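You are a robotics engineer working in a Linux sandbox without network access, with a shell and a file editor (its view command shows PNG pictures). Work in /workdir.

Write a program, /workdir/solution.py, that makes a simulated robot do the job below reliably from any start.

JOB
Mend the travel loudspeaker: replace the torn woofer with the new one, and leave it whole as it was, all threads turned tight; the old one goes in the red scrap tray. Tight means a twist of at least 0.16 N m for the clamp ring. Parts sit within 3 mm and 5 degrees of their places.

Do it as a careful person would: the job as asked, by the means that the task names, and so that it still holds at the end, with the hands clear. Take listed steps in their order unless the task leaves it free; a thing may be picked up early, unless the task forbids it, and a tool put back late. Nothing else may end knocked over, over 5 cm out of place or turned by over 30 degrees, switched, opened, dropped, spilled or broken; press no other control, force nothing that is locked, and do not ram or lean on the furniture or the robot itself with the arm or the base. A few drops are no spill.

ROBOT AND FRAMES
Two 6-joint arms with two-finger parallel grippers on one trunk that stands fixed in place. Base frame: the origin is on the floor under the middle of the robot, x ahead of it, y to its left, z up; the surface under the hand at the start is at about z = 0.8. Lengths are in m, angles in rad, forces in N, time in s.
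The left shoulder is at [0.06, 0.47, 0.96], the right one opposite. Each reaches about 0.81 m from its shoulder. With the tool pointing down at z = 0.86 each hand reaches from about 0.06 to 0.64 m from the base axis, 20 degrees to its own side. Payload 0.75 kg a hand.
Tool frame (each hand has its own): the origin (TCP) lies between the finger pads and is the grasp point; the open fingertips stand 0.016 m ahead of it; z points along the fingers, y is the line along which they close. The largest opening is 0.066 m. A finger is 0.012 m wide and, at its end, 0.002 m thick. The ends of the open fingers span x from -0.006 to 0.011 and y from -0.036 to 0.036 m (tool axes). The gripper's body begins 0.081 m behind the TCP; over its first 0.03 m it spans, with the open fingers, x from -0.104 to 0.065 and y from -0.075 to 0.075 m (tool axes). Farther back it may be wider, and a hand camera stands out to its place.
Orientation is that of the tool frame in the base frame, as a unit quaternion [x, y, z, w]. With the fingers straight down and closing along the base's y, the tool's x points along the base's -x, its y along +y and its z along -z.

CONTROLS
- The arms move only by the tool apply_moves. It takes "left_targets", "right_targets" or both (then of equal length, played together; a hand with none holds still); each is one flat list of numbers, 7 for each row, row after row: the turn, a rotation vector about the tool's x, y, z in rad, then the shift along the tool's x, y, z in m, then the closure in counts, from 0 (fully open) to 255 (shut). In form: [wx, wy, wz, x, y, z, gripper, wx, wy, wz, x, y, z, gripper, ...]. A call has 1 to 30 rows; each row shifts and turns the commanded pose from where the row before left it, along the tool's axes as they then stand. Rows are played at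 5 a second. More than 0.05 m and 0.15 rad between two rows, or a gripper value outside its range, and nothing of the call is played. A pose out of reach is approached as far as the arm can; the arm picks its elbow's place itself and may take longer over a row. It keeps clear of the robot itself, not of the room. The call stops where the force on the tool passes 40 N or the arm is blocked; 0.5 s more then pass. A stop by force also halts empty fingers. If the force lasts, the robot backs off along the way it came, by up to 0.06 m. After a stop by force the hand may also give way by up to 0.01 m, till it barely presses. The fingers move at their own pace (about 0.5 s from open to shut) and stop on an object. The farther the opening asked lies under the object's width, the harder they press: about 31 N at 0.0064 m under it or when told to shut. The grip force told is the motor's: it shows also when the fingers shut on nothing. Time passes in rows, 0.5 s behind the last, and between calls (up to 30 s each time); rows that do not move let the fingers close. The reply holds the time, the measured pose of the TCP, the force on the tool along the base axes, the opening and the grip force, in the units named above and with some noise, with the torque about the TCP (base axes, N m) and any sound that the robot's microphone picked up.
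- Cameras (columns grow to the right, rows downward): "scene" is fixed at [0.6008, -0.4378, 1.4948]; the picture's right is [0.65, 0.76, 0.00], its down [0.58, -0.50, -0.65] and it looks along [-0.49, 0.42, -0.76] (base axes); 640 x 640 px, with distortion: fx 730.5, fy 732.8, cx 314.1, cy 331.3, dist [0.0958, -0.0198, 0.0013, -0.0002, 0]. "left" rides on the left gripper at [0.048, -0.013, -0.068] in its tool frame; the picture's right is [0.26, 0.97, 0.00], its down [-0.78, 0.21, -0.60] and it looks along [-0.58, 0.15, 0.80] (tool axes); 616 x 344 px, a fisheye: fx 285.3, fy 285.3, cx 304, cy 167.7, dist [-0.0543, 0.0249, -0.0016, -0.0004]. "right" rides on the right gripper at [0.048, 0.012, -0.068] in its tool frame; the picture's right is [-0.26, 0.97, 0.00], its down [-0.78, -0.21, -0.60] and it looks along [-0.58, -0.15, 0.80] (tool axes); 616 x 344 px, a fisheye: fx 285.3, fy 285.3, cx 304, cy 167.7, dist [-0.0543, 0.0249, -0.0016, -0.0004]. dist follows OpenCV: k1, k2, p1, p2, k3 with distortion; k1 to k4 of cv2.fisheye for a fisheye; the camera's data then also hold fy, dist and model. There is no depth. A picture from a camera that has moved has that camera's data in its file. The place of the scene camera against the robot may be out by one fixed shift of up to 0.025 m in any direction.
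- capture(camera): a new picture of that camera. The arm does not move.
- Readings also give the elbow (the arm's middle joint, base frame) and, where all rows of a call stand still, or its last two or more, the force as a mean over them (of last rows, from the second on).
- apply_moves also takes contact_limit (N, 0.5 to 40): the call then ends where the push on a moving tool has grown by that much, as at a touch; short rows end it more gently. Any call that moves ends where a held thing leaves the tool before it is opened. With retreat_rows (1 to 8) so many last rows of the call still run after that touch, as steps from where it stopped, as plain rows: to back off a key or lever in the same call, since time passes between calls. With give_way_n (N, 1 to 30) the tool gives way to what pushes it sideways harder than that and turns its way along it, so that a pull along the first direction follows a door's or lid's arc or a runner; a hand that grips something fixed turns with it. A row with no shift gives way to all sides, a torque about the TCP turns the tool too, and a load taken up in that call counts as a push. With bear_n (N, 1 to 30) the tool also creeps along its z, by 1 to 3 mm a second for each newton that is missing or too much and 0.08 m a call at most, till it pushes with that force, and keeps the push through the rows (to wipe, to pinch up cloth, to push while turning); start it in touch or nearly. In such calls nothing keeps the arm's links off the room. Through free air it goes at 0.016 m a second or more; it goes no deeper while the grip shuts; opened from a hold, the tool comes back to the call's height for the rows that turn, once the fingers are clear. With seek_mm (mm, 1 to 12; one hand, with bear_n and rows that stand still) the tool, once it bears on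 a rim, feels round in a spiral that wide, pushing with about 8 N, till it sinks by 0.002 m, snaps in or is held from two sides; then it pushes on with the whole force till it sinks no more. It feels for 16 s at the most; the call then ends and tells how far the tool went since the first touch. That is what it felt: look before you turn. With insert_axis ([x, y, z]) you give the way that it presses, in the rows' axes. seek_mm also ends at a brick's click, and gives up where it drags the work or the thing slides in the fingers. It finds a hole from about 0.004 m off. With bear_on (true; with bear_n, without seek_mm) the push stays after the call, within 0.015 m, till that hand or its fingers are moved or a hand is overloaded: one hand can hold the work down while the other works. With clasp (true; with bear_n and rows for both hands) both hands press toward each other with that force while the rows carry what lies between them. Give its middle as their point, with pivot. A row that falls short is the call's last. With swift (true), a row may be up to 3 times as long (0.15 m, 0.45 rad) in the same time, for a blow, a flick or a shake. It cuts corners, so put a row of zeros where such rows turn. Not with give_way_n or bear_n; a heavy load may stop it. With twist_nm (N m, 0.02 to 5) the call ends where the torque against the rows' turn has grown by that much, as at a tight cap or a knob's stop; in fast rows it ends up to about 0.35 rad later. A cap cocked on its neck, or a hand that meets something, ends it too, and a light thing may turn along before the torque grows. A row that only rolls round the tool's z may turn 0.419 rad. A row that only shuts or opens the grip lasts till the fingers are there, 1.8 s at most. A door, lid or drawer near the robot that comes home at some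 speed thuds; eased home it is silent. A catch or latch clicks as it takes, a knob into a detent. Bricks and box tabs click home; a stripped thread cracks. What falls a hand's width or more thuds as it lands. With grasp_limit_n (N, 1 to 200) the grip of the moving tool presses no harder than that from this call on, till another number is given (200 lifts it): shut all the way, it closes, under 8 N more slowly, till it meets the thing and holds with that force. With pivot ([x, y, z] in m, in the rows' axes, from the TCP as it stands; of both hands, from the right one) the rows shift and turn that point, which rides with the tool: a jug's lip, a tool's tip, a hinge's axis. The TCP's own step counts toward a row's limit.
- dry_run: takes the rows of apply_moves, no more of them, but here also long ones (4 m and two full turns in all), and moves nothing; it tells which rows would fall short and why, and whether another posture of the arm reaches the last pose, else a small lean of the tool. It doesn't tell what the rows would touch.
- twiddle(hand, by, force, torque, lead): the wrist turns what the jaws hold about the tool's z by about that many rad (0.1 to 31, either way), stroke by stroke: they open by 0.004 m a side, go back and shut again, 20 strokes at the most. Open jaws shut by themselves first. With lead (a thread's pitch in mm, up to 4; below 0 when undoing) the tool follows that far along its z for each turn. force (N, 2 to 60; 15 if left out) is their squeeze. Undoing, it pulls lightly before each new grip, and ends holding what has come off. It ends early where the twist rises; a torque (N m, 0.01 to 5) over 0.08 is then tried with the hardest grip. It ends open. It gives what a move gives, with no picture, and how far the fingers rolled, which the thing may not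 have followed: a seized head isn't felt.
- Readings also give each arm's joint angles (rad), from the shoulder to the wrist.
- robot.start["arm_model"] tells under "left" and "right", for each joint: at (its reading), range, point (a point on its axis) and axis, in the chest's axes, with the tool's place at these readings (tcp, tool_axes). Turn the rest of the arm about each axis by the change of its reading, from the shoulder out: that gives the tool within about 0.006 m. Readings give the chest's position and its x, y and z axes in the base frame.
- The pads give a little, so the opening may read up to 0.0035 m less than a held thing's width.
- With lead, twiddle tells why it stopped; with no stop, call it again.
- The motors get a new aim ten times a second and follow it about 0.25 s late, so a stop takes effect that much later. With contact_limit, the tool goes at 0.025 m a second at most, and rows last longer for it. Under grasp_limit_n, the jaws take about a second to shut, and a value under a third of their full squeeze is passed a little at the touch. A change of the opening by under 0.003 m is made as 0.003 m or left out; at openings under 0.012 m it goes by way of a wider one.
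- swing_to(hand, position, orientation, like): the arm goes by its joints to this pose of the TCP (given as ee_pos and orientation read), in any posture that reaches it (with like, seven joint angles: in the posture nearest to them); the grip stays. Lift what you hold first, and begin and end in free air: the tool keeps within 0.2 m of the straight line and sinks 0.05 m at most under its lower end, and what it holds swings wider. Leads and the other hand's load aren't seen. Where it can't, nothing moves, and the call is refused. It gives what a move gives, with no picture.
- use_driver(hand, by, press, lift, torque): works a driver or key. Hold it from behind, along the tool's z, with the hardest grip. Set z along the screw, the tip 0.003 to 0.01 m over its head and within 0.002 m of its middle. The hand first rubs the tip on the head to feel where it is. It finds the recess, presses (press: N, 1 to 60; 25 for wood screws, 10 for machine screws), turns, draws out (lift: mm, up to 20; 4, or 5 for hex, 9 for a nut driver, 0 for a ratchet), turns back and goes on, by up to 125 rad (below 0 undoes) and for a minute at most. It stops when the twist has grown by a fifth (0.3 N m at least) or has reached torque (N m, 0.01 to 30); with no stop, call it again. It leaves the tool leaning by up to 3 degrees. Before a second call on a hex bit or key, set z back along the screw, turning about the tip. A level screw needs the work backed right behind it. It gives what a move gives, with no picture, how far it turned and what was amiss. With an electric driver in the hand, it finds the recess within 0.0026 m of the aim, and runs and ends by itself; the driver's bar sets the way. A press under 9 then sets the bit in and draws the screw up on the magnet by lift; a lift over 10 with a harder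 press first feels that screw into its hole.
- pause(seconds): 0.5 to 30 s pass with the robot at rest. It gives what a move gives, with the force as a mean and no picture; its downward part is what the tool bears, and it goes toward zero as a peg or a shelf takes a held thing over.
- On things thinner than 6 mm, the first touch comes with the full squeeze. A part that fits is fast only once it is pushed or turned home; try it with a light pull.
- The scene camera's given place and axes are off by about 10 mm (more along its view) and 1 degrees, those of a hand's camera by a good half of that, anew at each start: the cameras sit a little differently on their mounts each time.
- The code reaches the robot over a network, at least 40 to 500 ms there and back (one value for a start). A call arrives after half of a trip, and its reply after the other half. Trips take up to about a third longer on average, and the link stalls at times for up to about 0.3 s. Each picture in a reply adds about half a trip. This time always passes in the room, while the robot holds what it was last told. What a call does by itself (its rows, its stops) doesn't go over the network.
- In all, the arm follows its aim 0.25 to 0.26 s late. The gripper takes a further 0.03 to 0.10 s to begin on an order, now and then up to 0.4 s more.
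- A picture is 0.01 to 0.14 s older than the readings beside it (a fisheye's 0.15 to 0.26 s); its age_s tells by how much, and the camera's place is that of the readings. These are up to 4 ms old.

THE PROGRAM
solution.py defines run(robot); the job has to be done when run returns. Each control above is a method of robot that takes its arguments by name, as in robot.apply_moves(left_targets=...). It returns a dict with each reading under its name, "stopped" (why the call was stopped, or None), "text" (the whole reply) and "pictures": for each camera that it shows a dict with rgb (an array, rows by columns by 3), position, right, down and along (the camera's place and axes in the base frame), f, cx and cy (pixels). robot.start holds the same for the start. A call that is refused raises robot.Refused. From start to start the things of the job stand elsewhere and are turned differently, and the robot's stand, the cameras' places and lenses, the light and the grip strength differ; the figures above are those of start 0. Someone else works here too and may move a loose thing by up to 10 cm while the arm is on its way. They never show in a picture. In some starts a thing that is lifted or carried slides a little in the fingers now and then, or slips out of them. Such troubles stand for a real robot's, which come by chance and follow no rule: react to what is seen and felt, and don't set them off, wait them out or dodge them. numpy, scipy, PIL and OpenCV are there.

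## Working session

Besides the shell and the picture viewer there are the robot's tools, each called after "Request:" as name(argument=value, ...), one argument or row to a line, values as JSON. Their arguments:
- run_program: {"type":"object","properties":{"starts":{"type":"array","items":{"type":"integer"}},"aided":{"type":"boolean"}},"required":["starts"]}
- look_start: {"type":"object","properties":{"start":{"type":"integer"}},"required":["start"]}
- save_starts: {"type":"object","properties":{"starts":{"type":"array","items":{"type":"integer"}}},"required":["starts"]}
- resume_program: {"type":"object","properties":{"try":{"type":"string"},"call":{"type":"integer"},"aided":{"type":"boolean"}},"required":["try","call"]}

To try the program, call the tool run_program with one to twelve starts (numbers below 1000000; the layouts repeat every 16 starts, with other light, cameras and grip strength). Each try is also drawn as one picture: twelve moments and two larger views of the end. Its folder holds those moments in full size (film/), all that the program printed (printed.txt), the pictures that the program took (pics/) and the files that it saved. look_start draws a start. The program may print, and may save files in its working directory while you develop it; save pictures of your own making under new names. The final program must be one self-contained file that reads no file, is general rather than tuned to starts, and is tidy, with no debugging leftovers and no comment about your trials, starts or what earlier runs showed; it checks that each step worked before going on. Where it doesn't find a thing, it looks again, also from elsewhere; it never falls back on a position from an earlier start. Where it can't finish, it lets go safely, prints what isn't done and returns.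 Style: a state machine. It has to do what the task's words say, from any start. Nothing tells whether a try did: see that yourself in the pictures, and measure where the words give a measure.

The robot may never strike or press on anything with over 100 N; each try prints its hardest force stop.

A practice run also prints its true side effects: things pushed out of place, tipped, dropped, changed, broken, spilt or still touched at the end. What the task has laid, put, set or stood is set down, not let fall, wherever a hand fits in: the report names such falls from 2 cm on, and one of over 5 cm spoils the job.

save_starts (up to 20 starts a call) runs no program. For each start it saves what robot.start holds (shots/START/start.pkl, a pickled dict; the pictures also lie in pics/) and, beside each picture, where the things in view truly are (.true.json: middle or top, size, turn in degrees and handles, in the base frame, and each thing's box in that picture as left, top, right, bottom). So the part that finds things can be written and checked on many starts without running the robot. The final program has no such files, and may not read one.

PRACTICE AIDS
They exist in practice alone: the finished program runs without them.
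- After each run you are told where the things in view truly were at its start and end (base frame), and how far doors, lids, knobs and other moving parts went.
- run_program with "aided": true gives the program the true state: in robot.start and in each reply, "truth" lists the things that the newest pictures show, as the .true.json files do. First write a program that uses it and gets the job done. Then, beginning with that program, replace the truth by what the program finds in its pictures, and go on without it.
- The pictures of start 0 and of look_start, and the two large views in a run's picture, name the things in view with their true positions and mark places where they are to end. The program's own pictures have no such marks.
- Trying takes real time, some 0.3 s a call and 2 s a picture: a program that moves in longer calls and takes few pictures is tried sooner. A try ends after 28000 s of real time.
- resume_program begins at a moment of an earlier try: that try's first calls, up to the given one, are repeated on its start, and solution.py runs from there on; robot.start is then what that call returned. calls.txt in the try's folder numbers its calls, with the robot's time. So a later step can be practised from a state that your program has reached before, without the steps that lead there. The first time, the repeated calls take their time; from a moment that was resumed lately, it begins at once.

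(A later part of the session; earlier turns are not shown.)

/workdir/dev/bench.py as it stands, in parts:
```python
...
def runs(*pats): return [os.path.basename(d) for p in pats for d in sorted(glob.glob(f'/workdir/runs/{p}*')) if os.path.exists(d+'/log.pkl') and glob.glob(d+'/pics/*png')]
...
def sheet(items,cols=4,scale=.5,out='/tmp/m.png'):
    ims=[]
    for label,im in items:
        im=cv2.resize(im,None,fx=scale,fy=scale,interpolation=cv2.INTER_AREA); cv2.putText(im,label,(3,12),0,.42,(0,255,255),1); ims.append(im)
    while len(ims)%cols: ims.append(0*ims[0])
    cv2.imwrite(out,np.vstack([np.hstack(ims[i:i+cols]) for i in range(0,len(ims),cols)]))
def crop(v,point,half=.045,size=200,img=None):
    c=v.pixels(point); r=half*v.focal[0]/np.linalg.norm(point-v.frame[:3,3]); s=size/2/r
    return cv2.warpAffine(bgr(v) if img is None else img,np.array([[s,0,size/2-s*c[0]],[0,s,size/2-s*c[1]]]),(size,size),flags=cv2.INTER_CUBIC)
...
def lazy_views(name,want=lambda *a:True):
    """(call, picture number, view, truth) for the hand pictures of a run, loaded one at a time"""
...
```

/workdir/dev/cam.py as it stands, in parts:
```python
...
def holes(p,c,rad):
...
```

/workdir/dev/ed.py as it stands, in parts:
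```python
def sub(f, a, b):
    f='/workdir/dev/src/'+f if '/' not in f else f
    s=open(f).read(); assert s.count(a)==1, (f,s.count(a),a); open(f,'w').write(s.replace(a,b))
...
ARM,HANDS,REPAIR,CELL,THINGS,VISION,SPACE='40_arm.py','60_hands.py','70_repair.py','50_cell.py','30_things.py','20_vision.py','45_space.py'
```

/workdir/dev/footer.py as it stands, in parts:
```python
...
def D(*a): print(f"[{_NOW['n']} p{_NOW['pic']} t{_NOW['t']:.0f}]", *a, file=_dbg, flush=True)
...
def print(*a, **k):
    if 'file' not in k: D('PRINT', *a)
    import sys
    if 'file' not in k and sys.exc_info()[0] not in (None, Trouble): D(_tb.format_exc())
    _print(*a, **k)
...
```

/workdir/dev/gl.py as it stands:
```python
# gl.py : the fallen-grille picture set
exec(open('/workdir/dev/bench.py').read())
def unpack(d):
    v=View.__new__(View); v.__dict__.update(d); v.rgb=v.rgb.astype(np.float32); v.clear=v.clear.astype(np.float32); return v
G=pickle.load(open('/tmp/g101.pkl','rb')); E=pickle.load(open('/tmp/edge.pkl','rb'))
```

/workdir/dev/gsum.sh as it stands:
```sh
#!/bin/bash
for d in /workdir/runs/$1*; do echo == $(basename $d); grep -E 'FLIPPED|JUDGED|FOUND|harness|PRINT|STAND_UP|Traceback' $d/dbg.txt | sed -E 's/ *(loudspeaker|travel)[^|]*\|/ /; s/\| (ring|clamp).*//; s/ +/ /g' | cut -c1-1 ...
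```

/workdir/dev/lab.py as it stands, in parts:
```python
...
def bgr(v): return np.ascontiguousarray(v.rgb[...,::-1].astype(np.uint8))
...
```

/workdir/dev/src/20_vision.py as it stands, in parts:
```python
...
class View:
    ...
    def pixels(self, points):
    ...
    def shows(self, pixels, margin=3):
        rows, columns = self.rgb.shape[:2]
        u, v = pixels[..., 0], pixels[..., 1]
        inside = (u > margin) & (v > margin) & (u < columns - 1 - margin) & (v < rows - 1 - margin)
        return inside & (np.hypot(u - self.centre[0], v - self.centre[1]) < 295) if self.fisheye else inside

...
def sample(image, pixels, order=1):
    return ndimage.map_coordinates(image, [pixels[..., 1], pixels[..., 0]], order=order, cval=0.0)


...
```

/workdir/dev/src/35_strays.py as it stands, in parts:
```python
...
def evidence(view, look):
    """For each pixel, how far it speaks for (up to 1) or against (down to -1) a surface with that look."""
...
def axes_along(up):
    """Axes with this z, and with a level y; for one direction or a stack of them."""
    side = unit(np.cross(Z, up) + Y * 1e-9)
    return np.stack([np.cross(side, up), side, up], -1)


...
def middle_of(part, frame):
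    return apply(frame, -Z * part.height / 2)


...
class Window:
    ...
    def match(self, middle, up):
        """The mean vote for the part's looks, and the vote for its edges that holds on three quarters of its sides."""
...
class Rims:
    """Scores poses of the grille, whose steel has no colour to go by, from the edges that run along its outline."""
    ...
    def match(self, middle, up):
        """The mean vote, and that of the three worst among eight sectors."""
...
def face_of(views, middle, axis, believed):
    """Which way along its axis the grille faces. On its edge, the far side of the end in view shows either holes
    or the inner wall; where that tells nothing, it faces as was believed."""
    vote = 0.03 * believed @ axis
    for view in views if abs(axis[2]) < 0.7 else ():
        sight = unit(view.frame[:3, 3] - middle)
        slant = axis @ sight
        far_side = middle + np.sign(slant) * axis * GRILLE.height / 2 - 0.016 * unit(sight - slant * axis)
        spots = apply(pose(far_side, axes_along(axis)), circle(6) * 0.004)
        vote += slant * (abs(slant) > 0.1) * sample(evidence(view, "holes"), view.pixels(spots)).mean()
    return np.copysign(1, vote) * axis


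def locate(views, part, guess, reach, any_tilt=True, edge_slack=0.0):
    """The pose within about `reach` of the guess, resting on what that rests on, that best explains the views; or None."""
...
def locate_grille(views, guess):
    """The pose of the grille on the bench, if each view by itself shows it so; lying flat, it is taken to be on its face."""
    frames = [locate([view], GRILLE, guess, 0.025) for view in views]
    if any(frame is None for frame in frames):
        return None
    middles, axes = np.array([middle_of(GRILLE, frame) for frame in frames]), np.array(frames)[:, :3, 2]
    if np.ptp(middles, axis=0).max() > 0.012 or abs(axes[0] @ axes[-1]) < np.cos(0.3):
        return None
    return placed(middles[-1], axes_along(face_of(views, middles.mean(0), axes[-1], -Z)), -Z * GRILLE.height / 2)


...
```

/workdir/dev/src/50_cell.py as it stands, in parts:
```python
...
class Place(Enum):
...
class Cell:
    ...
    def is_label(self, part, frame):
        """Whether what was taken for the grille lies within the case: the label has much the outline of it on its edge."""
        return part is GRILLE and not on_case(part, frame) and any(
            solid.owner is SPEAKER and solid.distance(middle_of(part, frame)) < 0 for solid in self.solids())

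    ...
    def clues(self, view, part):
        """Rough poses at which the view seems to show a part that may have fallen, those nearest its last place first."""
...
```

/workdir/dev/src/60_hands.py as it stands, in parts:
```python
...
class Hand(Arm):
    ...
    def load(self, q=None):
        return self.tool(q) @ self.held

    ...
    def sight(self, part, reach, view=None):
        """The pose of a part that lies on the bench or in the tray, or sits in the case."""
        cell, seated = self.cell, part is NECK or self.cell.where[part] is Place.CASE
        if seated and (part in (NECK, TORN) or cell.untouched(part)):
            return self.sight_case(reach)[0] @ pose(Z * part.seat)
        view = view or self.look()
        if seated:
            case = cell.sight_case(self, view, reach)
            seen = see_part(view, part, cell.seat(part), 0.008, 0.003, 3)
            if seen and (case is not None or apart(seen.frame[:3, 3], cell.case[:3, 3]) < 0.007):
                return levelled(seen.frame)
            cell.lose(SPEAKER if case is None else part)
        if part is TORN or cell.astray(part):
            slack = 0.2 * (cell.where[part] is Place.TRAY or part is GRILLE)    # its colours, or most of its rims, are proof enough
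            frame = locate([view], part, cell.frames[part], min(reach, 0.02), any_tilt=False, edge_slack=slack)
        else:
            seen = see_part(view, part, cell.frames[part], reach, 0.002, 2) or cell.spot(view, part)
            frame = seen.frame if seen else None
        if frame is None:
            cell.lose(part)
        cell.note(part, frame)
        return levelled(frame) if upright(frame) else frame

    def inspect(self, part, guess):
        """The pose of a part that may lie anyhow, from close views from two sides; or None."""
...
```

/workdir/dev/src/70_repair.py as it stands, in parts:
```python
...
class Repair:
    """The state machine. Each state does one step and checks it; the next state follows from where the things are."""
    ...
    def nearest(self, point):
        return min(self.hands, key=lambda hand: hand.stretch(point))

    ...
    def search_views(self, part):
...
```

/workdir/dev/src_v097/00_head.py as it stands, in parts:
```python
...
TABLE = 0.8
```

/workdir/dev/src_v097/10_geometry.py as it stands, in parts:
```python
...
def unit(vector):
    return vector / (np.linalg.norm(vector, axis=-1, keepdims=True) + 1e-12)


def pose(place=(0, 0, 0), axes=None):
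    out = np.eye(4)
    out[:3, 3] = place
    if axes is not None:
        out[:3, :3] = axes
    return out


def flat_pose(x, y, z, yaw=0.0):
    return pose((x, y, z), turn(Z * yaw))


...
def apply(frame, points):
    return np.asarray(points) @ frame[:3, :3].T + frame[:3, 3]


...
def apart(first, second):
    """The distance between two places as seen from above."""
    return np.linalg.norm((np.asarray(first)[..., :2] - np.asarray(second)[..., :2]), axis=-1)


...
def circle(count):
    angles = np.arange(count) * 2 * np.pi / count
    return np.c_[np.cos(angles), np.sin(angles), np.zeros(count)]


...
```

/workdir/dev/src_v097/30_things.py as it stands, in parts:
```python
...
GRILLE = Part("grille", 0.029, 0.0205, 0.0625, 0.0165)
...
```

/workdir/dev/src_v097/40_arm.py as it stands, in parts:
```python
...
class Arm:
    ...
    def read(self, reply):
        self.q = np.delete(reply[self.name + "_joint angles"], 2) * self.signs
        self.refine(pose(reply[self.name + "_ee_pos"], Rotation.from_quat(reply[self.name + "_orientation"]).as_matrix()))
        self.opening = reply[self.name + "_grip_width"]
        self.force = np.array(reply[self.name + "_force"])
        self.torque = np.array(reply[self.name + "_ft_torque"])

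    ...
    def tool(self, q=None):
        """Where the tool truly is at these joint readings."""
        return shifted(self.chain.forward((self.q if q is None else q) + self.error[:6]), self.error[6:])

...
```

```bash
cd /workdir/dev; cat > /tmp/g.py <<'E'
exec(open('/workdir/dev/gl.py').read())
import multiprocessing as mp
LEAST_RIMS=(-9,-9)
def feats(v,c,key):
    f=locate([v],GRILLE,flat_pose(*c[:2],TABLE+GRILLE.height,0),.008); m=middle_of(GRILLE,f); a=f[:3,2]
    if abs(a[2])>.2 or Rims(v,.8).match(m,a)[1]<.15: return None
    a=a*np.sign(a@[1,.37,0]); s=unit(v.frame[:3,3]-m); sl=a@s; far=-unit(s-sl*a); e=m+np.sign(sl)*a*GRILLE.height/2
    H=evidence(v,'holes'); L=np.log(v.grey+.1); rough=abs(L-cv2.medianBlur(L,5)); R2=abs(cv2.Laplacian(cv2.GaussianBlur(L,(0,0),.6),cv2.CV_32F))
    P=lambda off,r,n=12:v.pixels(apply(pose(e+off*far,axes_along(a)),np.r_[circle(n)*r,circle(n)*r/2]))
    return dict(key=key,sl=sl,ring=sample(H,P(0,.0145)[:12]).mean(),far=sample(H,P(.016,.004)).mean(),mid=sample(H,P(.008,.011)).mean(),r1=np.mean(sample(rough,P(.014,.008))),r2=np.median(sample(R2,P(.014,.008))),r3=np.median(sample(R2,P(.010,.011))))
def job(r):
    out=[]
    if r=='E':
        for o in E: out.append(feats(unpack(o['view']),o['c'],(o['run'],0)))
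    else:
        for call,pic,v,T in lazy_views(r,lambda pic,T,op,tool: T and 'round grille' in T and 85<T['round grille']['tilt']<95 and T['round grille']['centre'][2]<.835 and op>.06 and np.linalg.norm(tool[:3,3]-T['round grille']['centre'])<.16):
            t=T['round grille']; c=np.array(t['centre'])
            if v.shows(v.pixels(c),30): out.append(feats(v,c,(r,tuple(np.round(c[:2]/.02)),round(t['yaw']/10))))
    return [o for o in out if o]
cv2.setNumThreads(1)
R=sum(mp.Pool(2).map(job,runs('101_','102_','103_')+['E'],1),[]); pickle.dump(R,open('/tmp/g.pkl','wb'))
E
python3 /tmp/g.py; cat > /tmp/h.py <<'E'
import pickle,numpy as np
np.set_printoptions(precision=3,suppress=True,linewidth=200)
R=pickle.load(open('/tmp/g.pkl','rb')); lab={}
for r in R: lab[r['key']]=lab.get(r['key'],0)+r['sl']*abs(r['sl'])*((r['ring']+r['far'])/2+.25)
R=[r for r in R if abs(lab[r['key']])>.03]
for lo,hi in((.05,.1),(.1,.2),(.2,.4),(.4,1)):
    A=[r for r in R if lo<abs(r['sl'])<=hi]; print('slant',lo,hi)
    for k in('ring','far','mid','r1','r2','r3'):
        f=[r[k] for r in A if r['sl']*lab[r['key']]>0]; o=[r[k] for r in A if r['sl']*lab[r['key']]<0]
        print('  ',k,'face',len(f),np.percentile(f,[0,10,50]),'open',len(o),np.percentile(o,[50,90,100]))
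E
python3 /tmp/h.py
```

```text
slant 0.05 0.1
   ring face 14 [-1.    -0.998 -0.84 ] open 13 [-0.993 -0.569  0.141]
   far face 14 [-1.    -1.    -0.812] open 13 [-1.    -0.856  0.769]
   mid face 14 [-1.    -0.994 -0.842] open 13 [-0.996 -0.704  0.314]
   r1 face 14 [0.016 0.019 0.037] open 13 [0.042 0.076 0.086]
   r2 face 14 [0.045 0.046 0.067] open 13 [0.081 0.144 0.169]
   r3 face 14 [0.042 0.043 0.067] open 13 [0.071 0.121 0.163]
slant 0.1 0.2
   ring face 17 [-0.792 -0.52   0.091] open 25 [-0.559  0.183  1.   ]
   far face 17 [-0.847 -0.664  0.137] open 25 [-0.857 -0.145  1.   ]
   mid face 17 [-0.789 -0.462  0.018] open 25 [-0.772 -0.027  1.   ]
   r1 face 17 [0.023 0.027 0.052] open 25 [0.027 0.052 0.074]
   r2 face 17 [0.027 0.03  0.055] open 25 [0.056 0.089 0.103]
   r3 face 17 [0.035 0.038 0.06 ] open 25 [0.044 0.081 0.121]
slant 0.2 0.4
   ring face 17 [-0.565  0.269  0.996] open 21 [-0.998 -0.84  -0.761]
   far face 17 [-0.278 -0.201  0.925] open 21 [-1.    -0.974 -0.752]
   mid face 17 [-0.276  0.012  0.907] open 21 [-1.    -0.974 -0.97 ]
   r1 face 17 [0.026 0.041 0.055] open 21 [0.01  0.034 0.051]
   r2 face 17 [0.035 0.043 0.067] open 21 [0.022 0.053 0.071]
   r3 face 17 [0.032 0.043 0.082] open 21 [0.017 0.028 0.032]
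slant 0.4 1
   ring face 30 [0.308 0.633 0.991] open 11 [-0.71  -0.022  0.167]
   far face 30 [-0.673  0.147  0.913] open 11 [-1.    -0.995 -0.987]
   mid face 30 [-0.056  0.456  0.927] open 11 [-0.999 -0.265 -0.106]
   r1 face 30 [0.034 0.049 0.076] open 11 [0.007 0.013 0.02 ]
   r2 face 30 [0.023 0.048 0.08 ] open 11 [0.01  0.017 0.023]
   r3 face 30 [0.051 0.058 0.086] open 11 [0.011 0.029 0.03 ]
```

```bash
cd /workdir/dev; cat > /tmp/ed8.py <<'E'
exec(open('/workdir/dev/ed.py').read())
S='35_strays.py'
sub(S,'''        spots = apply(pose(far_side, axes_along(axis)), circle(6) * 0.004)
        vote += slant * (abs(slant) > 0.1) * sample(evidence(view, "holes"), view.pixels(spots)).mean()
''','''        holes = sample(evidence(view, "holes"), view.pixels(apply(pose(far_side, axes_along(axis)), circle(12) * 0.004)))
        vote += slant * (abs(slant) > 0.1) * min(holes.mean() + 0.7, 0.3)
''')
sub(S,'vote = 0.03 * believed','vote = 0.05 * believed')
E
python3 /tmp/ed8.py; cd /workdir; grep -vE "settle|learn|push" runs/103_start130/dbg.txt | sed -n '/STAND_UP/,$p' | cut -c1-150 | head; python3 dev/calls.py 103_start130 185 229 | cut -c1-150 | grep -i capture | head -30; cat dev/pic.py
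```

```text
[159 p35 t421] ===== STAND_UP loudspeaker [403 -90 824] y-89 t0 | grille [492  26 810] y70 t180 | ring [403 -59 851] y-89 t0 | torn [403 -59 843] y-89
[186 p39 t474] ===== SEARCH loudspeaker [403 -90 824] y-89 t0 | grille [423  59 828] y136 t90 | ring [403 -59 851] y-89 t0 | torn [403 -59 843] y-89 t
[192 p42 t489] identify grille 2 [432.   52.  820.5] None | [' grille [423  59 828] y136 t90 ']
[197 p44 t510] identify grille 2 [ 408.6 -121.6  862.5] None | [' grille [423  59 828] y136 t90 ']
[203 p47 t536] identify grille 2 [428.   56.  820.5] None | [' grille [423  59 828] y136 t90 ']
[215 p52 t594] identify grille 2 [428.   56.  820.5] None | [' grille [423  59 828] y136 t90 ']
[229 p58 t676] identify grille 2 [428.   56.  820.5] (array([429.7,  55. , 828.8]), 90) | [' grille [423  59 828] y136 t90 ']
[229 p58 t676] judge grille [-108.9   14.6  -33.7] 90.0
[229 p58 t676] JUDGED grille [429.7  55.  829. ] [-67.8 -73.5  -0. ] loudspeaker [403 -90 824] y-89 t0 | grille [423  59 828] y136 t90 | ring [403 -59
[229 p58 t676] ===== STAND_UP loudspeaker [403 -90 824] y-89 t0 | grille [423  59 828] y136 t90 | ring [403 -59 851] y-89 t0 | torn [403 -59 843] y-89
# pic.py RUN p1 p2 ... : montage of hand pictures (by picture number), with the case fit drawn if -f
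exec(open('/workdir/dev/lab.py').read())
args=[a for a in sys.argv[2:] if a[0]!='-']; V={v['pic']:v for v in load_run(sys.argv[1])}; ims=[]
for p in map(int,args):
    v=V[p]['view']; im=bgr(v)
    if '-f' in sys.argv:
        s=fit_outline(v,search_case(v,case_outline(RING),true_case(V[p]['truth']),0.01,0.01,0.1),case_outline(RING),spread(.01,.005,2,6))
        if s:
            c=case_outline(RING)(v,s.frame)[0]
            for u in v.pixels(apply(s.frame,c.points)): cv2.circle(im,tuple(np.round(u).astype(int).tolist()),1,(255,0,255),-1)
            for u in edge_matches(v,s.frame,c,2.5)[2]: cv2.circle(im,tuple(np.round(u).astype(int).tolist()),1,(0,255,0),-1)
            print(p,s.support,round(s.share,2))
    cv2.putText(im,f'p{p}',(5,18),0,.6,(0,255,255),2); ims.append(im)
while len(ims)%2 and len(ims)>1: ims.append(0*ims[0])
cv2.imwrite('/tmp/m.png',np.vstack([np.hstack(ims[i:i+2]) for i in range(0,len(ims),2)]))
```

```bash
cd /workdir/dev; cat > /tmp/f.py <<'E'
exec(open('/workdir/dev/bench.py').read())
LEAST_RIMS=(-9,-9); out=[]
for r,pics in (('103_start130',(41,42,46,47,51,52,57,58,26,27)),('102_start130',(18,19,22,23)),('103_start127',(30,31))):
    for call,pic,v,T in lazy_views(r,lambda pic,*a: pic in pics):
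        c=np.array(T['round grille']['centre'])
        f=locate([v],GRILLE,flat_pose(*c[:2],TABLE+GRILLE.height,0),.025); m=middle_of(GRILLE,f); a=f[:3,2]; im=bgr(v)
        for rr,d in ((29,0),(29,20.5)):
            for u in v.pixels(apply(f,circle(24)*rr*1e-3-Z*d*1e-3)): cv2.circle(im,tuple(np.round(u).astype(int).tolist()),0,(255,0,255) if d<2 else (0,255,0),-1)
        mt=Rims(v,.8).match(m,a); print(r,pic,(m-c)*1e3,a,np.array(mt))
        out.append((f"{r[-3:]}p{pic} {mt[0]:.2f} {mt[1]:.2f}".replace('0.','.'),crop(v,c,.05,180,img=im)))
sheet(out[:48],8,1)
E
python3 /tmp/f.py
```

```text
103_start130 27 [-26. -26.  19.] [-1. -0. -0.] [0. 0.]
103_start130 41 [ 7.066 -4.466  0.949] [-0.696 -0.718 -0.003] [0.65  0.423]
103_start130 42 [ 6.297 -3.969  0.863] [0.699 0.715 0.005] [0.465 0.162]
103_start130 46 [ 7.903 -1.232  1.739] [0.7  0.71 0.08] [0.519 0.373]
103_start130 47 [ 6.618 -2.701  1.304] [-0.699 -0.715  0.012] [0.527 0.189]
103_start130 51 [ 6.187 -3.664  0.328] [0.704 0.71  0.005] [0.508 0.264]
103_start130 52 [ 6.025 -3.746  1.139] [-0.702 -0.712  0.014] [0.521 0.179]
103_start130 57 [ 5.997 -3.357  0.879] [-0.702 -0.712  0.005] [0.538 0.212]
103_start130 58 [ 5.906 -4.211  1.149] [-0.682 -0.731  0.009] [0.537 0.213]
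102_start130 18 [ 7.095 -2.874  0.111] [0.026 1.    0.006] [0.444 0.174]
102_start130 19 [ 6.522 -3.09   0.252] [-0.005 -1.     0.029] [0.626 0.275]
102_start130 22 [-26. -26.   0.] [-1. -0. -0.] [0. 0.]
102_start130 23 [-26.747 -30.218 -16.058] [ 0.05  -0.066  0.997] [ 0.21  -0.009]
103_start127 30 [ 4.087 -1.165 -8.377] [ 0.026 -0.003  1.   ] [0.705 0.528]
103_start127 31 [-3.541 -0.438  0.618] [0.005 0.003 1.   ] [0.49  0.253]
```

View /tmp/m.png

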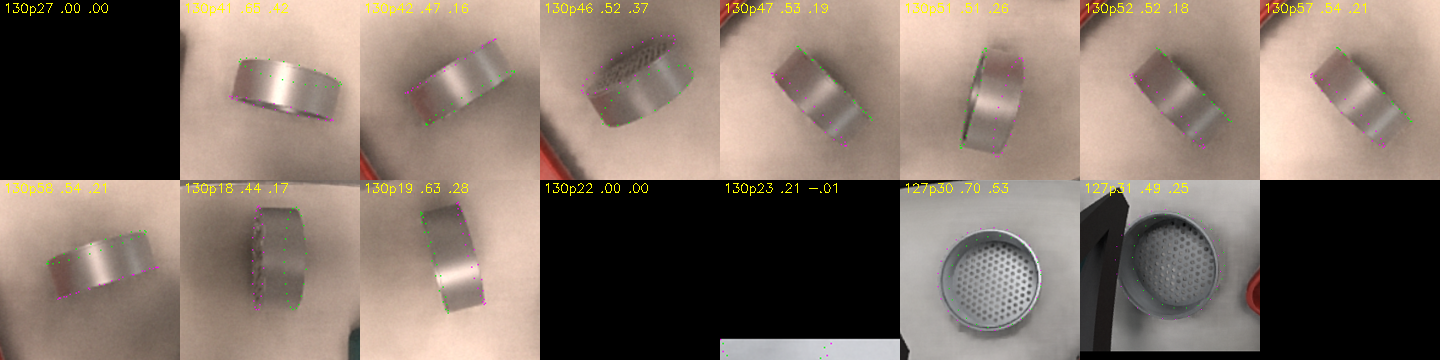

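```bash
cd /workdir/dev; python3 - <<'E'
exec(open('/workdir/dev/ed.py').read())
S='35_strays.py'
sub(S,"[locate([view], GRILLE, guess, 0.025) for view in views]","[locate([view], GRILLE, guess, 0.025, edge_slack=0.06) for view in views]")
sub(HANDS,'''            slack = 0.2 * (cell.where[part] is Place.TRAY or part is GRILLE)    # its colours, or most of its rims, are proof enough
''','''            slack = 0.2 * (cell.where[part] is Place.TRAY or part is GRILLE)    # these needn't show edges all round
''')
E
sed -n 1,24p src/35_strays.py; sed -n '/^class Rims/,$p' src/35_strays.py; awk 'length>132{print FILENAME": "FNR": "length}' src/*.py; python3 -m pyflakes <(cat src/*.py) 2>&1 | head
```

```text
# ---------------------------------------------------------------- parts in any pose
# A part is a solid of revolution. Each band of its profile runs on to a corner (radius, depth in mm) and has a look.

WOOFER_BODY = [(20, 0, "black"), (20, 6, "black"), (14, 15, "black"), (13, 15.2, "metal"), (13, 24.8, "metal"), (0, 25, "metal")]
PROFILES = {GRILLE: [(0, 0.2, None), (25, 0, "holes"), (29, 0.2, "metal"), (29, 20.5, "metal"), (27, 20.3, "metal"),
                     (27, 2, "metal"), (0, 1.8, "holes")],
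            RING: [(17.2, 0.2, None), (25.5, 0, "orange"), (25.5, 16, "knurl"), (22.4, 15.8, "orange"), (22.4, 3.2, "knurl"),
                   (17.2, 3, "knurl"), (17.2, 0.2, "knurl")],
            NEW: [(0, 0, None), (5.7, 1.7, "black"), (14.25, 1.5, "yellow"), *WOOFER_BODY],
            TORN: [(0, 1.7, None), (15, 1.5, "paper"), *WOOFER_BODY]}
TELLING = {RING: ["orange"], NEW: ["black", "yellow"], TORN: ["black"]}
LEAST_MATCH = {GRILLE: (0.17, -0.3), RING: (0.2, -0.03), NEW: (0.0, -0.03), TORN: (0.0, -0.03)}
LEAST_RIMS = (0.44, 0.19)
LINES = (np.ones((1, 11)), np.ones((11, 1)), np.eye(9), np.eye(9)[::-1])
BENCH_EDGE = 0.185          # where the bench meets the robot's base
RESTING_TILTS = np.radians([0, 67, 90, 180])
ALL_AXES = np.concatenate([circle(int(32 * np.sin(tilt)) + 1) * np.sin(tilt) + Z * np.cos(tilt) for tilt in np.linspace(0, np.pi, 17)])
LYING_AXES = np.r_[circle(24)[:12], [Z]]
PROPPED_AXES = np.concatenate([LYING_AXES, *(circle(10) * np.sin(tilt) + Z * np.cos(tilt) for tilt in (0.3, 0.65, 1.05))])
MAP_STEP = 0.004
MAP_SHAPE = (140, 260)
MAP = grid(*(np.arange(count) * MAP_STEP for count in MAP_SHAPE), [0.0]) + [0.16, -0.52, TABLE]     # points all over the bench
class Rims:
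    """Scores poses of the grille, whose steel has no colour to go by, from the edges that run along its outline."""
    ANGLES = np.r_[np.tile(np.arange(28) * np.pi / 14, 2), np.repeat([0, np.pi], 6)][:, None]   # both rims, and the wall's sides
    LEVELS = np.r_[np.repeat([1, -1], 28), np.tile(np.linspace(-0.7, 0.7, 6), 2)][:, None]

    def __init__(self, view, blur):
        self.view = view
        slope = np.tensordot([1j, 1], np.gradient(np.log(cv2.GaussianBlur(cv2.medianBlur(view.grey, 5), (0, 0), 0.8) + 0.1)), 1)
        sharp = np.tanh(np.maximum(abs(slope) - ndimage.gaussian_filter(abs(slope), 3), 0) / 0.012)
        self.clear = view.clear * view.shows(np.indices(slope.shape[::-1]).T, 5)
        self.edges = ndimage.gaussian_filter(np.exp(2j * np.angle(slope)) * sharp * self.clear, blur) * np.hypot(1, blur)

    def votes(self, middles, ups):
        """For each pose, the votes of the outline's points, the lengths that they stand for, and their pixels.
        Of the rim that faces the camera, the inner edge counts as well as the outer."""
        view, eye, middles, ups = self.view, self.view.frame[:3, 3], middles[..., None, :], ups[..., None, :]
        side, on_rim = unit(np.cross(ups, eye - middles)), abs(self.LEVELS) == 1
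        outward = side * np.cos(self.ANGLES) + np.cross(ups, side) * np.sin(self.ANGLES)
        points = middles + outward * GRILLE.radius + ups * self.LEVELS * GRILLE.height / 2
        near_rim = on_rim & (((eye - points) * ups * self.LEVELS).sum(-1, keepdims=True) > 0)
        shown = near_rim | ~on_rim | (((eye - points) * outward).sum(-1, keepdims=True) > 0)
        pixels = view.pixels(np.stack([points, points - 0.002 * outward * near_rim]))
        along = (view.pixels(points + 0.001 * np.where(on_rim, np.cross(ups, outward), ups)) - pixels[0]) @ [1, 1j]
        votes = np.minimum(-(sample(self.edges, pixels) * np.exp(-2j * np.angle(along))).real.min(0), 0.8)
        return votes * sample(view.steel, 0.8 * pixels[0] + 0.2 * view.pixels(middles)), abs(along) * shown[..., 0], pixels[0]

    def score(self, middles, ups):
        votes, lengths, _ = self.votes(middles, ups)
        return np.average(votes, -1, lengths)

    def scan(self, middles, ups):
        return np.array([self.score(*pair) for pair in zip(middles, ups)])

    def match(self, middle, up):
        """The mean vote, and that of the three worst among eight sectors."""
        votes, lengths, pixels = self.votes(middle, up)
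        sectors = (np.angle((pixels - pixels.mean(0)) @ [1, 1j]) * 4 / np.pi).round().astype(int) % 8
        sums = np.bincount(sectors, votes * lengths, 8)
        totals = np.bincount(sectors, lengths * sample(self.clear, pixels), 8)
        return sums.sum() / (totals.sum() + 1), np.sort(sums / (totals + 1))[:3].mean()


def face_of(views, middle, axis, believed):
    """Which way along its axis the grille faces. On its edge, the far side of the end in view shows either holes
    or the inner wall; where that tells nothing, it faces as was believed."""
    vote = 0.05 * believed @ axis
    for view in views if abs(axis[2]) < 0.7 else ():
        sight = unit(view.frame[:3, 3] - middle)
        slant = axis @ sight
        far_side = middle + np.sign(slant) * axis * GRILLE.height / 2 - 0.016 * unit(sight - slant * axis)
        holes = sample(evidence(view, "holes"), view.pixels(apply(pose(far_side, axes_along(axis)), circle(12) * 0.004)))
        vote += slant * (abs(slant) > 0.1) * min(holes.mean() + 0.7, 0.3)
    return np.copysign(1, vote) * axis


def locate(views, part, guess, reach, any_tilt=True, edge_slack=0.0):
    """The pose within about `reach` of the guess, resting on what that rests on, that best explains the views; or None."""
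    centre, by_rims = middle_of(part, guess), part is GRILLE and not on_case(part, guess)
    low, high = (TABLE + 0.03, TABLE + 0.06) if on_case(part, guess) else (foot_of(part, guess),) * 2

    def leaning(ups):
        return 0.2 * np.minimum(abs(np.arccos(ups[:, 2:].clip(-1, 1)) - RESTING_TILTS).min(1), 0.25)

    ups = (PROPPED_AXES if by_rims else ALL_AXES) if any_tilt else guess[None, :3, 2]
    places = grid(centre[0] + span(reach, 0.002), centre[1] + span(reach, 0.002), np.arange(low, high + 0.001, 0.007))
    places = places[places[:, 0] > min(BENCH_EDGE, centre[0])]
    middles = places + Z * rest_height(part, ups)[:, None, None]
    judges = [Rims(view, 2.0) if by_rims else Window(view, part, centre, 1.3 * part.radius + reach, 49) for view in views]
    scores = np.mean([judge.scan(middles, ups) for judge in judges], axis=0)
    best = np.argsort(leaning(ups) - scores.max(1))[:30]
    middles, ups = middles[best, scores[best].argmax(1)], ups[best]
    judges = [Rims(view, 0.8) if by_rims else Window(view, part, middles[0], 1.3 * part.radius + 0.008, 41) for view in views]
    random = np.random.default_rng(0)
    for stage, scatter in enumerate(0.7 ** np.arange(6)):
        picks = random.integers(len(middles), size=200)
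        middles = np.r_[middles, middles[picks] + random.normal(0, 0.002 * scatter, (len(picks), 3))]
        ups = np.r_[ups, unit(ups[picks] + random.normal(0, (0.12 if any_tilt else 0.03) * scatter, (len(picks), 3)))]
        foot = middles[:, 2] - rest_height(part, ups)
        score = np.mean([judge.score(middles, ups) for judge in judges], axis=0)
        best = np.argsort(20 * abs(foot - foot.clip(low, high)) + leaning(ups) - score)[:20 - 3 * stage]
        middles, ups = middles[best], ups[best]
    match = np.mean([judge.match(middles[0], ups[0]) for judge in judges], axis=0) + [0.0, edge_slack]
    if not all(match > (LEAST_RIMS if by_rims else LEAST_MATCH[part])):
        return None
    up = face_of(views, middles[0], ups[0], guess[:3, 2]) if by_rims else ups[0]
    return placed(middles[0], axes_along(up), -Z * part.height / 2)


def locate_grille(views, guess):
    """The pose of the grille on the bench, if each view by itself shows it so; lying flat, it is taken to be on its face."""
    frames = [locate([view], GRILLE, guess, 0.025, edge_slack=0.06) for view in views]
    if any(frame is None for frame in frames):
        return None
    middles, axes = np.array([middle_of(GRILLE, frame) for frame in frames]), np.array(frames)[:, :3, 2]
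    if np.ptp(middles, axis=0).max() > 0.012 or abs(axes[0] @ axes[-1]) < np.cos(0.3):
        return None
    return placed(middles[-1], axes_along(face_of(views, middles.mean(0), axes[-1], -Z)), -Z * GRILLE.height / 2)


def identify(views, part, guess):
    """The pose of a part that may lie anyhow: from its sharp marks where they face up, else from its whole shape."""
    frame = locate_grille(views, guess) if part is GRILLE and not on_case(part, guess) else locate(views, part, guess, 0.025)
    rough = guess if frame is None else frame
    if part is TORN or (part is RING and tilt_of(rough) > 0.7):
        return frame
    if part is GRILLE and rough[2, 2] < 0:
        rough = turned_over(part, rough)
    starts = [pose(middle_of(part, rough) + Z * part.height / 2)] + [rough] * bool(0.1 < tilt_of(rough) < 0.7)
    for view in views:
        for start in starts:
            seen = see_part(view, part, start, 0.012, 0.003, 6)
            if seen and seen.share > 0.75 and seen.frame[2, 3] > TABLE + part.height - 0.007:
                return seen.frame
            if seen and part is GRILLE and upright(seen.frame) and seen.frame[2, 3] < TABLE + 0.008:
                return pose(seen.frame[:3, 3] - Z * 0.002, about_y(np.pi))      # these are its holes seen from inside
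    return frame


def likely_places(view, part):
    """Points on the bench at which the view shows a patch of the part's size and look, or an outline like the grille's."""
    points = MAP + Z * 0.015
    pixels = view.pixels(points)
    shown, size = (view.shows(pixels) * sample(view.clear, pixels)).reshape(MAP_SHAPE), part.radius / MAP_STEP
    if part is GRILLE:
        patch, tried = 0 * shown, (shown > 0) & (np.indices(MAP_SHAPE).sum(0) % 2 > 0)
        middles = MAP[tried.ravel()] + Z * rest_height(part, LYING_AXES)[:, None, None]
        patch[tried] = Rims(view, 2.0).scan(middles, LYING_AXES).max(0) - 0.1
    else:
        image = cv2.GaussianBlur(np.max([evidence(view, look) for look in TELLING[part]], axis=0), (0, 0), 1.0)
        plan = sample(image, pixels).reshape(MAP_SHAPE) * shown
        inner, outer = (ndimage.gaussian_filter(plan, width) / (ndimage.gaussian_filter(shown, width) + 0.05)
                        for width in (0.7 * size, 2 * size))
        patch = (inner - outer) * shown
    return points[((patch == ndimage.maximum_filter(patch, int(2 * size))) & (patch > 0.25)).ravel()]
src/35_strays.py: 19: 135
python3.13: No module named pyflakes
```

```bash
cd /workdir/dev; python3 - <<'E'
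exec(open('/workdir/dev/ed.py').read())
sub('35_strays.py','''ALL_AXES = np.concatenate([circle(int(32 * np.sin(tilt)) + 1) * np.sin(tilt) + Z * np.cos(tilt) for tilt in np.linspace(0, np.pi, 17)])''','''ALL_AXES = np.concatenate([circle(int(32 * np.sin(tilt)) + 1) * np.sin(tilt) + Z * np.cos(tilt)
                           for tilt in np.linspace(0, np.pi, 17)])''')
E
cat > e55.py <<'E'


# sweep the whole bench for the grille while it is known to sit in the case: what else passes for it?
class _Done(BaseException): pass
def pull_grille(self):
    cell = self.cell; done = []
    for n, view in enumerate(self.search_views(GRILLE)):
        for clue in list(cell.clues(view, GRILLE)):
            p = clue[:3, 3]
            if apart(p, cell.case[:3, 3]) < .04 or sum(apart(p, q) < .02 for q in done) > 1: D('JUDGED skip', n, p * 1e3); continue
            done.append(p); f = self.nearest(p).inspect(GRILLE, clue)
            D('JUDGED', n, p * 1e3, None if f is None else (middle_of(GRILLE, f) * 1e3, f[:3, 2] * 100, cell.is_label(GRILLE, f)))
    raise _Done()
Repair.pull_grille = pull_grille
_rr = Repair.run
def _rr2(self):
    try: _rr(self)
    except _Done: pass
Repair.run = _rr2
E
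./build.sh dev/e55.py
```

```text
(no output)
```

Request:
run_program(
  starts=[128,131,134,137],
)

```text
start 128: the program ran to its end; ended at 267 s after 68 calls; force stops 0; side effects: none; picture: runs/104_start128/film.png
truly, at the start (base frame, m): travel loudspeaker middle [0.365, -0.234, 0.824], turned -85.0 degrees; new woofer middle [0.265, -0.139, 0.812], turned -158.0 degrees; clamp ring middle [0.362, -0.203, 0.851], turned -85.0 degrees; round grille middle [0.362, -0.203, 0.852], turned -85.0 degrees; torn woofer middle [0.362, -0.203, 0.843], turned -85.0 degrees; red scrap tray top [0.319, 0.005, 0.804], turned -20.0 degrees; screw tray middle [0.55, -0.455, 0.804], turned -90.0 degrees; battery link middle [0.574, -0.489, 0.804], turned -82.0 degrees; index card middle [0.54, 0.115, 0.801], turned 0.0 degrees
truly, at the end (base frame, m): travel loudspeaker middle [0.352, -0.213, 0.824], turned -86.0 degrees; new woofer middle [0.265, -0.139, 0.812], turned -158.0 degrees; clamp ring middle [0.35, -0.183, 0.851], turned -86.0 degrees; round grille middle [0.35, -0.183, 0.852], turned -86.0 degrees; torn woofer middle [0.35, -0.183, 0.843], turned -86.0 degrees; red scrap tray top [0.319, 0.005, 0.804], turned -20.0 degrees; index card middle [0.54, 0.115, 0.801], turned 0.0 degrees; ink pad middle [0.7, 0.145, 0.805], turned -90.0 degrees; rubber stamp middle [0.645, 0.085, 0.833], turned -90.0 degrees; screw tray middle [0.55, -0.455, 0.804], turned -90.0 degrees; battery link middle [0.574, -0.489, 0.804], turned -82.0 degrees; right-channel speaker middle [0.652, -0.442, 0.805], turned -90.0 degrees; scrap tray middle [0.319, 0.005, 0.812], turned -20.0 degrees; port board middle [0.682, -0.592, 0.817], turned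 -90.0 degrees; laptop middle [0.613, -0.75, 0.813], turned -90.0 degrees; bottom cover middle [0.601, -0.15, 0.802], turned -88.0 degrees
truly, parts that move: laptop lid turns from 0 (shut) to 125 (open) degrees: -0 at the start, -0 to -0 on the way, -0 at the end; glue drying box power key slides from 0 (shut) to 2 (open) mm: -0 at the start, -0 to -0 on the way, -0 at the end

start 131: the program ran to its end; ended at 256 s after 63 calls; force stops 0; side effects: none; picture: runs/104_start131/film.png
truly, at the start (base frame, m): travel loudspeaker middle [0.392, 0.09, 0.824], turned -43.0 degrees; new woofer middle [0.422, -0.028, 0.812], turned -83.0 degrees; clamp ring middle [0.369, 0.111, 0.851], turned -43.0 degrees; round grille middle [0.369, 0.111, 0.852], turned -43.0 degrees; torn woofer middle [0.369, 0.111, 0.843], turned -43.0 degrees; red scrap tray top [0.34, 0.24, 0.804], turned -87.0 degrees; scrap tray middle [0.34, 0.24, 0.812], turned -87.0 degrees; index card middle [0.59, 0.265, 0.801], turned 0.0 degrees; rubber stamp middle [0.695, 0.235, 0.833], turned -90.0 degrees; fault note middle [0.66, 0.12, 0.802], turned -82.0 degrees; ink pad middle [0.75, 0.295, 0.805], turned -90.0 degrees; bottom cover middle [0.651, 0.0, 0.802], turned -88.0 degrees
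truly, at the end (base frame, m): travel loudspeaker middle [0.392, 0.09, 0.824], turned -43.0 degrees; new woofer middle [0.422, -0.028, 0.812], turned -83.0 degrees; clamp ring middle [0.369, 0.111, 0.851], turned -43.0 degrees; round grille middle [0.369, 0.111, 0.852], turned -43.0 degrees; torn woofer middle [0.369, 0.111, 0.843], turned -43.0 degrees; red scrap tray top [0.34, 0.24, 0.804], turned -87.0 degrees; index card middle [0.59, 0.265, 0.801], turned 0.0 degrees; rubber stamp middle [0.695, 0.235, 0.833], turned -90.0 degrees; scrap tray middle [0.34, 0.24, 0.812], turned -87.0 degrees; fault note middle [0.66, 0.12, 0.802], turned -82.0 degrees; ink pad middle [0.75, 0.295, 0.805], turned -90.0 degrees; bottom cover middle [0.651, 0.0, 0.802], turned -88.0 degrees; screw tray middle [0.6, -0.305, 0.804], turned -90.0 degrees; battery link middle [0.624, -0.339, 0.804], turned -82.0 degrees; laptop middle [0.663, -0.6, 0.813], turned -90.0 degrees; board screw middle [0.614, -0.278, 0.805], turned -50.0 degrees
truly, parts that move: laptop lid turns from 0 (shut) to 125 (open) degrees: -0 at the start, -0 to -0 on the way, -0 at the end; glue drying box power key slides from 0 (shut) to 2 (open) mm: -0 at the start, -0 to -0 on the way, -0 at the end

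start 134: the program ran to its end; ended at 219 s after 45 calls; force stops 0; side effects: none; picture: runs/104_start134/film.png
truly, at the start (base frame, m): travel loudspeaker middle [0.36, -0.161, 0.824], turned -75.0 degrees; new woofer middle [0.262, -0.065, 0.812], turned 167.0 degrees; clamp ring middle [0.352, -0.132, 0.851], turned -75.0 degrees; round grille middle [0.352, -0.132, 0.852], turned -75.0 degrees; torn woofer middle [0.352, -0.132, 0.843], turned -75.0 degrees; red scrap tray top [0.326, 0.034, 0.804], turned 96.0 degrees; scrap tray middle [0.326, 0.034, 0.812], turned 96.0 degrees; screw tray middle [0.55, -0.355, 0.804], turned -90.0 degrees; battery link middle [0.574, -0.389, 0.804], turned -82.0 degrees; bottom cover middle [0.601, -0.05, 0.802], turned -88.0 degrees; index card middle [0.54, 0.215, 0.801], turned 0.0 degrees; fault note middle [0.61, 0.07, 0.802], turned -82.0 degrees; right-channel speaker middle [0.652, -0.342, 0.805], turned -90.0 degrees
truly, at the end (base frame, m): travel loudspeaker middle [0.36, -0.161, 0.824], turned -75.0 degrees; new woofer middle [0.262, -0.065, 0.812], turned 167.0 degrees; clamp ring middle [0.352, -0.132, 0.851], turned -75.0 degrees; round grille middle [0.352, -0.132, 0.852], turned -75.0 degrees; torn woofer middle [0.352, -0.132, 0.843], turned -75.0 degrees; red scrap tray top [0.326, 0.034, 0.804], turned 96.0 degrees; index card middle [0.54, 0.215, 0.801], turned 0.0 degrees; rubber stamp middle [0.645, 0.185, 0.833], turned -90.0 degrees; ink pad middle [0.7, 0.245, 0.805], turned -90.0 degrees; fault note middle [0.61, 0.07, 0.802], turned -82.0 degrees; screw tray middle [0.55, -0.355, 0.804], turned -90.0 degrees; battery link middle [0.574, -0.389, 0.804],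 turned -82.0 degrees; laptop middle [0.613, -0.65, 0.813], turned -90.0 degrees; scrap tray middle [0.326, 0.034, 0.812], turned 96.0 degrees; desk lamp middle [0.836, 0.19, 1.028], turned -90.0 degrees; laptop lid middle [0.611, -0.65, 0.802], turned to -0.0 degrees (shut 0.0, open 125.0)
truly, parts that move: laptop lid turns from 0 (shut) to 125 (open) degrees: -0 at the start, -0 to -0 on the way, -0 at the end; glue drying box power key slides from 0 (shut) to 2 (open) mm: -0 at the start, -0 to -0 on the way, -0 at the end

start 137: the program ran to its end; ended at 299 s after 68 calls; force stops 0; side effects: none; picture: runs/104_start137/film.png
truly, at the start (base frame, m): travel loudspeaker middle [0.503, 0.066, 0.824], turned -94.0 degrees; new woofer middle [0.41, -0.143, 0.812], turned 23.0 degrees; clamp ring middle [0.505, 0.097, 0.851], turned -94.0 degrees; round grille middle [0.505, 0.097, 0.852], turned -94.0 degrees; torn woofer middle [0.505, 0.097, 0.843], turned -94.0 degrees; red scrap tray top [0.39, 0.19, 0.804], turned -87.0 degrees; scrap tray middle [0.39, 0.19, 0.812], turned -87.0 degrees; index card middle [0.64, 0.215, 0.801], turned 0.0 degrees
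truly, at the end (base frame, m): travel loudspeaker middle [0.485, 0.076, 0.824], turned -94.0 degrees; new woofer middle [0.41, -0.143, 0.812], turned 23.0 degrees; clamp ring middle [0.488, 0.106, 0.851], turned -94.0 degrees; round grille middle [0.488, 0.106, 0.852], turned -94.0 degrees; torn woofer middle [0.488, 0.106, 0.843], turned -94.0 degrees; red scrap tray top [0.39, 0.19, 0.804], turned -87.0 degrees; scrap tray middle [0.39, 0.19, 0.812], turned -87.0 degrees; index card middle [0.64, 0.215, 0.801], turned 0.0 degrees; fault note middle [0.71, 0.07, 0.802], turned -82.0 degrees; bottom cover middle [0.701, -0.05, 0.802], turned -88.0 degrees; screw tray middle [0.65, -0.355, 0.804], turned -90.0 degrees; battery link middle [0.674, -0.389, 0.804], turned -82.0 degrees; board screw middle [0.664, -0.328, 0.805], turned -50.0 degrees; board screw middle [0.664, -0.309, 0.805], turned -90.0 degrees; board screw middle [0.68, -0.332, 0.805], turned 30.0 degrees; board screw middle [0.68, -0.313, 0.805], turned -10.0 degrees
truly, parts that move: glue drying box power key slides from 0 (shut) to 2 (open) mm: -0 at the start, -0 to -0 on the way, -0 at the end
```

```bash
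cd /workdir; cp dev/solution_v097.py solution.py; dev/gsum.sh 104
```

```text
== 104_start128
[39 p11 t84] JUDGED skip 0 [ 354.7 -180.9 820.5]
[43 p13 t119] JUDGED skip 2 [ 355.3 -180.6 820.5]
[52 p17 t171] JUDGED 4 [324. 208. 820.5] None
[68 p24 t267] JUDGED 9 [552. 268. 820.5] None
== 104_start131
[29 p12 t71] JUDGED skip 0 [367. 114.3 820.5]
[33 p14 t90] JUDGED 0 [488. 364. 820.5] None
[39 p17 t137] JUDGED 1 [576. 404. 820.5] None
[47 p20 t168] JUDGED skip 4 [365.7 115.2 820.5]
[59 p25 t228] JUDGED 7 [411.1 74.9 862.5] None
== 104_start134
[20 p8 t48] JUDGED skip 0 [ 356.1 -133.4 820.5]
[26 p11 t86] JUDGED 1 [ 324. -168. 820.5] None
[30 p13 t111] JUDGED skip 3 [ 355.2 -132.6 820.5]
== 104_start137
[39 p11 t91] JUDGED skip 0 [492.4 105.1 820.5]
[41 p12 t115] JUDGED skip 1 [491. 104. 820.5]
[58 p19 t238] JUDGED skip 8 [491.8 104.2 820.5]
[62 p21 t265] JUDGED 8 [544. 300. 820.5] None
[68 p24 t298] JUDGED 9 [486. 44.7 862.5] None
```

```bash
cd /workdir; ls dev | head -100; cat dev/build.sh; cmp solution.py dev/solution_v097.py && echo same; wc -l dev/src/*
```

```text
an96.py
bench.py
brief.sh
build.sh
calls.py
cam.py
casefit.py
ck.py
cycles.py
e1.py
e10.py
e11.py
e12.py
e13.py
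e14.py
e15.py
e16.py
e17.py
e18.py
e19.py
e2.py
e20.py
e21.py
e22.py
e23.py
e24.py
e25.py
e26.py
e3.py
e30.py
e31.py
e32.py
e33.py
e34.py
e35.py
e36.py
e37.py
e38.py
e39.py
e4.py
e40.py
e41.py
e42.py
e44.py
e45.py
e46.py
e47.py
e48.py
e49.py
e5.py
e50.py
e51.py
e52.py
e53.py
e54.py
e55.py
e6.py
e7.py
e8.py
e9.py
ed.py
ev.sh
exp_common.py
fake.py
finger.pkl
fingerba.py
footer.py
gl.py
gsum.sh
handeye.py
jointfit.py
joints.py
kicks.py
lab.py
lib0.py
mc.py
mc2.py
mc3.py
mkset.py
mont.py
pic.py
ramps.py
raw43.py
rb.sh
rep.py
replay.py
ring_common.py
ringbench.py
ringtrace.py
ringyaw.py
show.sh
slides.py
slips.py
solution_v087.py
solution_v090.py
solution_v097.py
src
src_v068
src_v086
src_v093
#!/bin/bash
# build.sh -> final (no footer);  build.sh dbg -> with footer;  build.sh dev/eN.py -> experiment + footer;  CK=file.pkl embeds a checkpoint
cd /workdir
if [ -z "$1" ]; then cat dev/src/*.py > solution.py
elif [ "$1" = dbg ]; then cat dev/src/*.py dev/footer.py > solution.py
else cat dev/src/*.py "$@" dev/footer.py > solution.py; fi
if [ -n "$CK" ]; then echo "_STATE = '$(base64 -w0 $CK)'" >> solution.py; fi
python3 -m py_compile solution.py
python3 - <<'P'
import ast,collections
c=collections.Counter(n.name for n in ast.parse(open('/workdir/solution.py').read()).body if isinstance(n,(ast.FunctionDef,ast.ClassDef)))
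d=[k for k,v in c.items() if v>1 and k not in('run','identify')]
if d: print('DUPLICATE NAMES',d)
P
same
    17 dev/src/00_head.py
   153 dev/src/10_geometry.py
   302 dev/src/20_vision.py
   280 dev/src/30_things.py
   293 dev/src/35_strays.py
   234 dev/src/40_arm.py
   109 dev/src/45_space.py
   233 dev/src/50_cell.py
   384 dev/src/60_hands.py
   663 dev/src/70_repair.py
  2668 total
```

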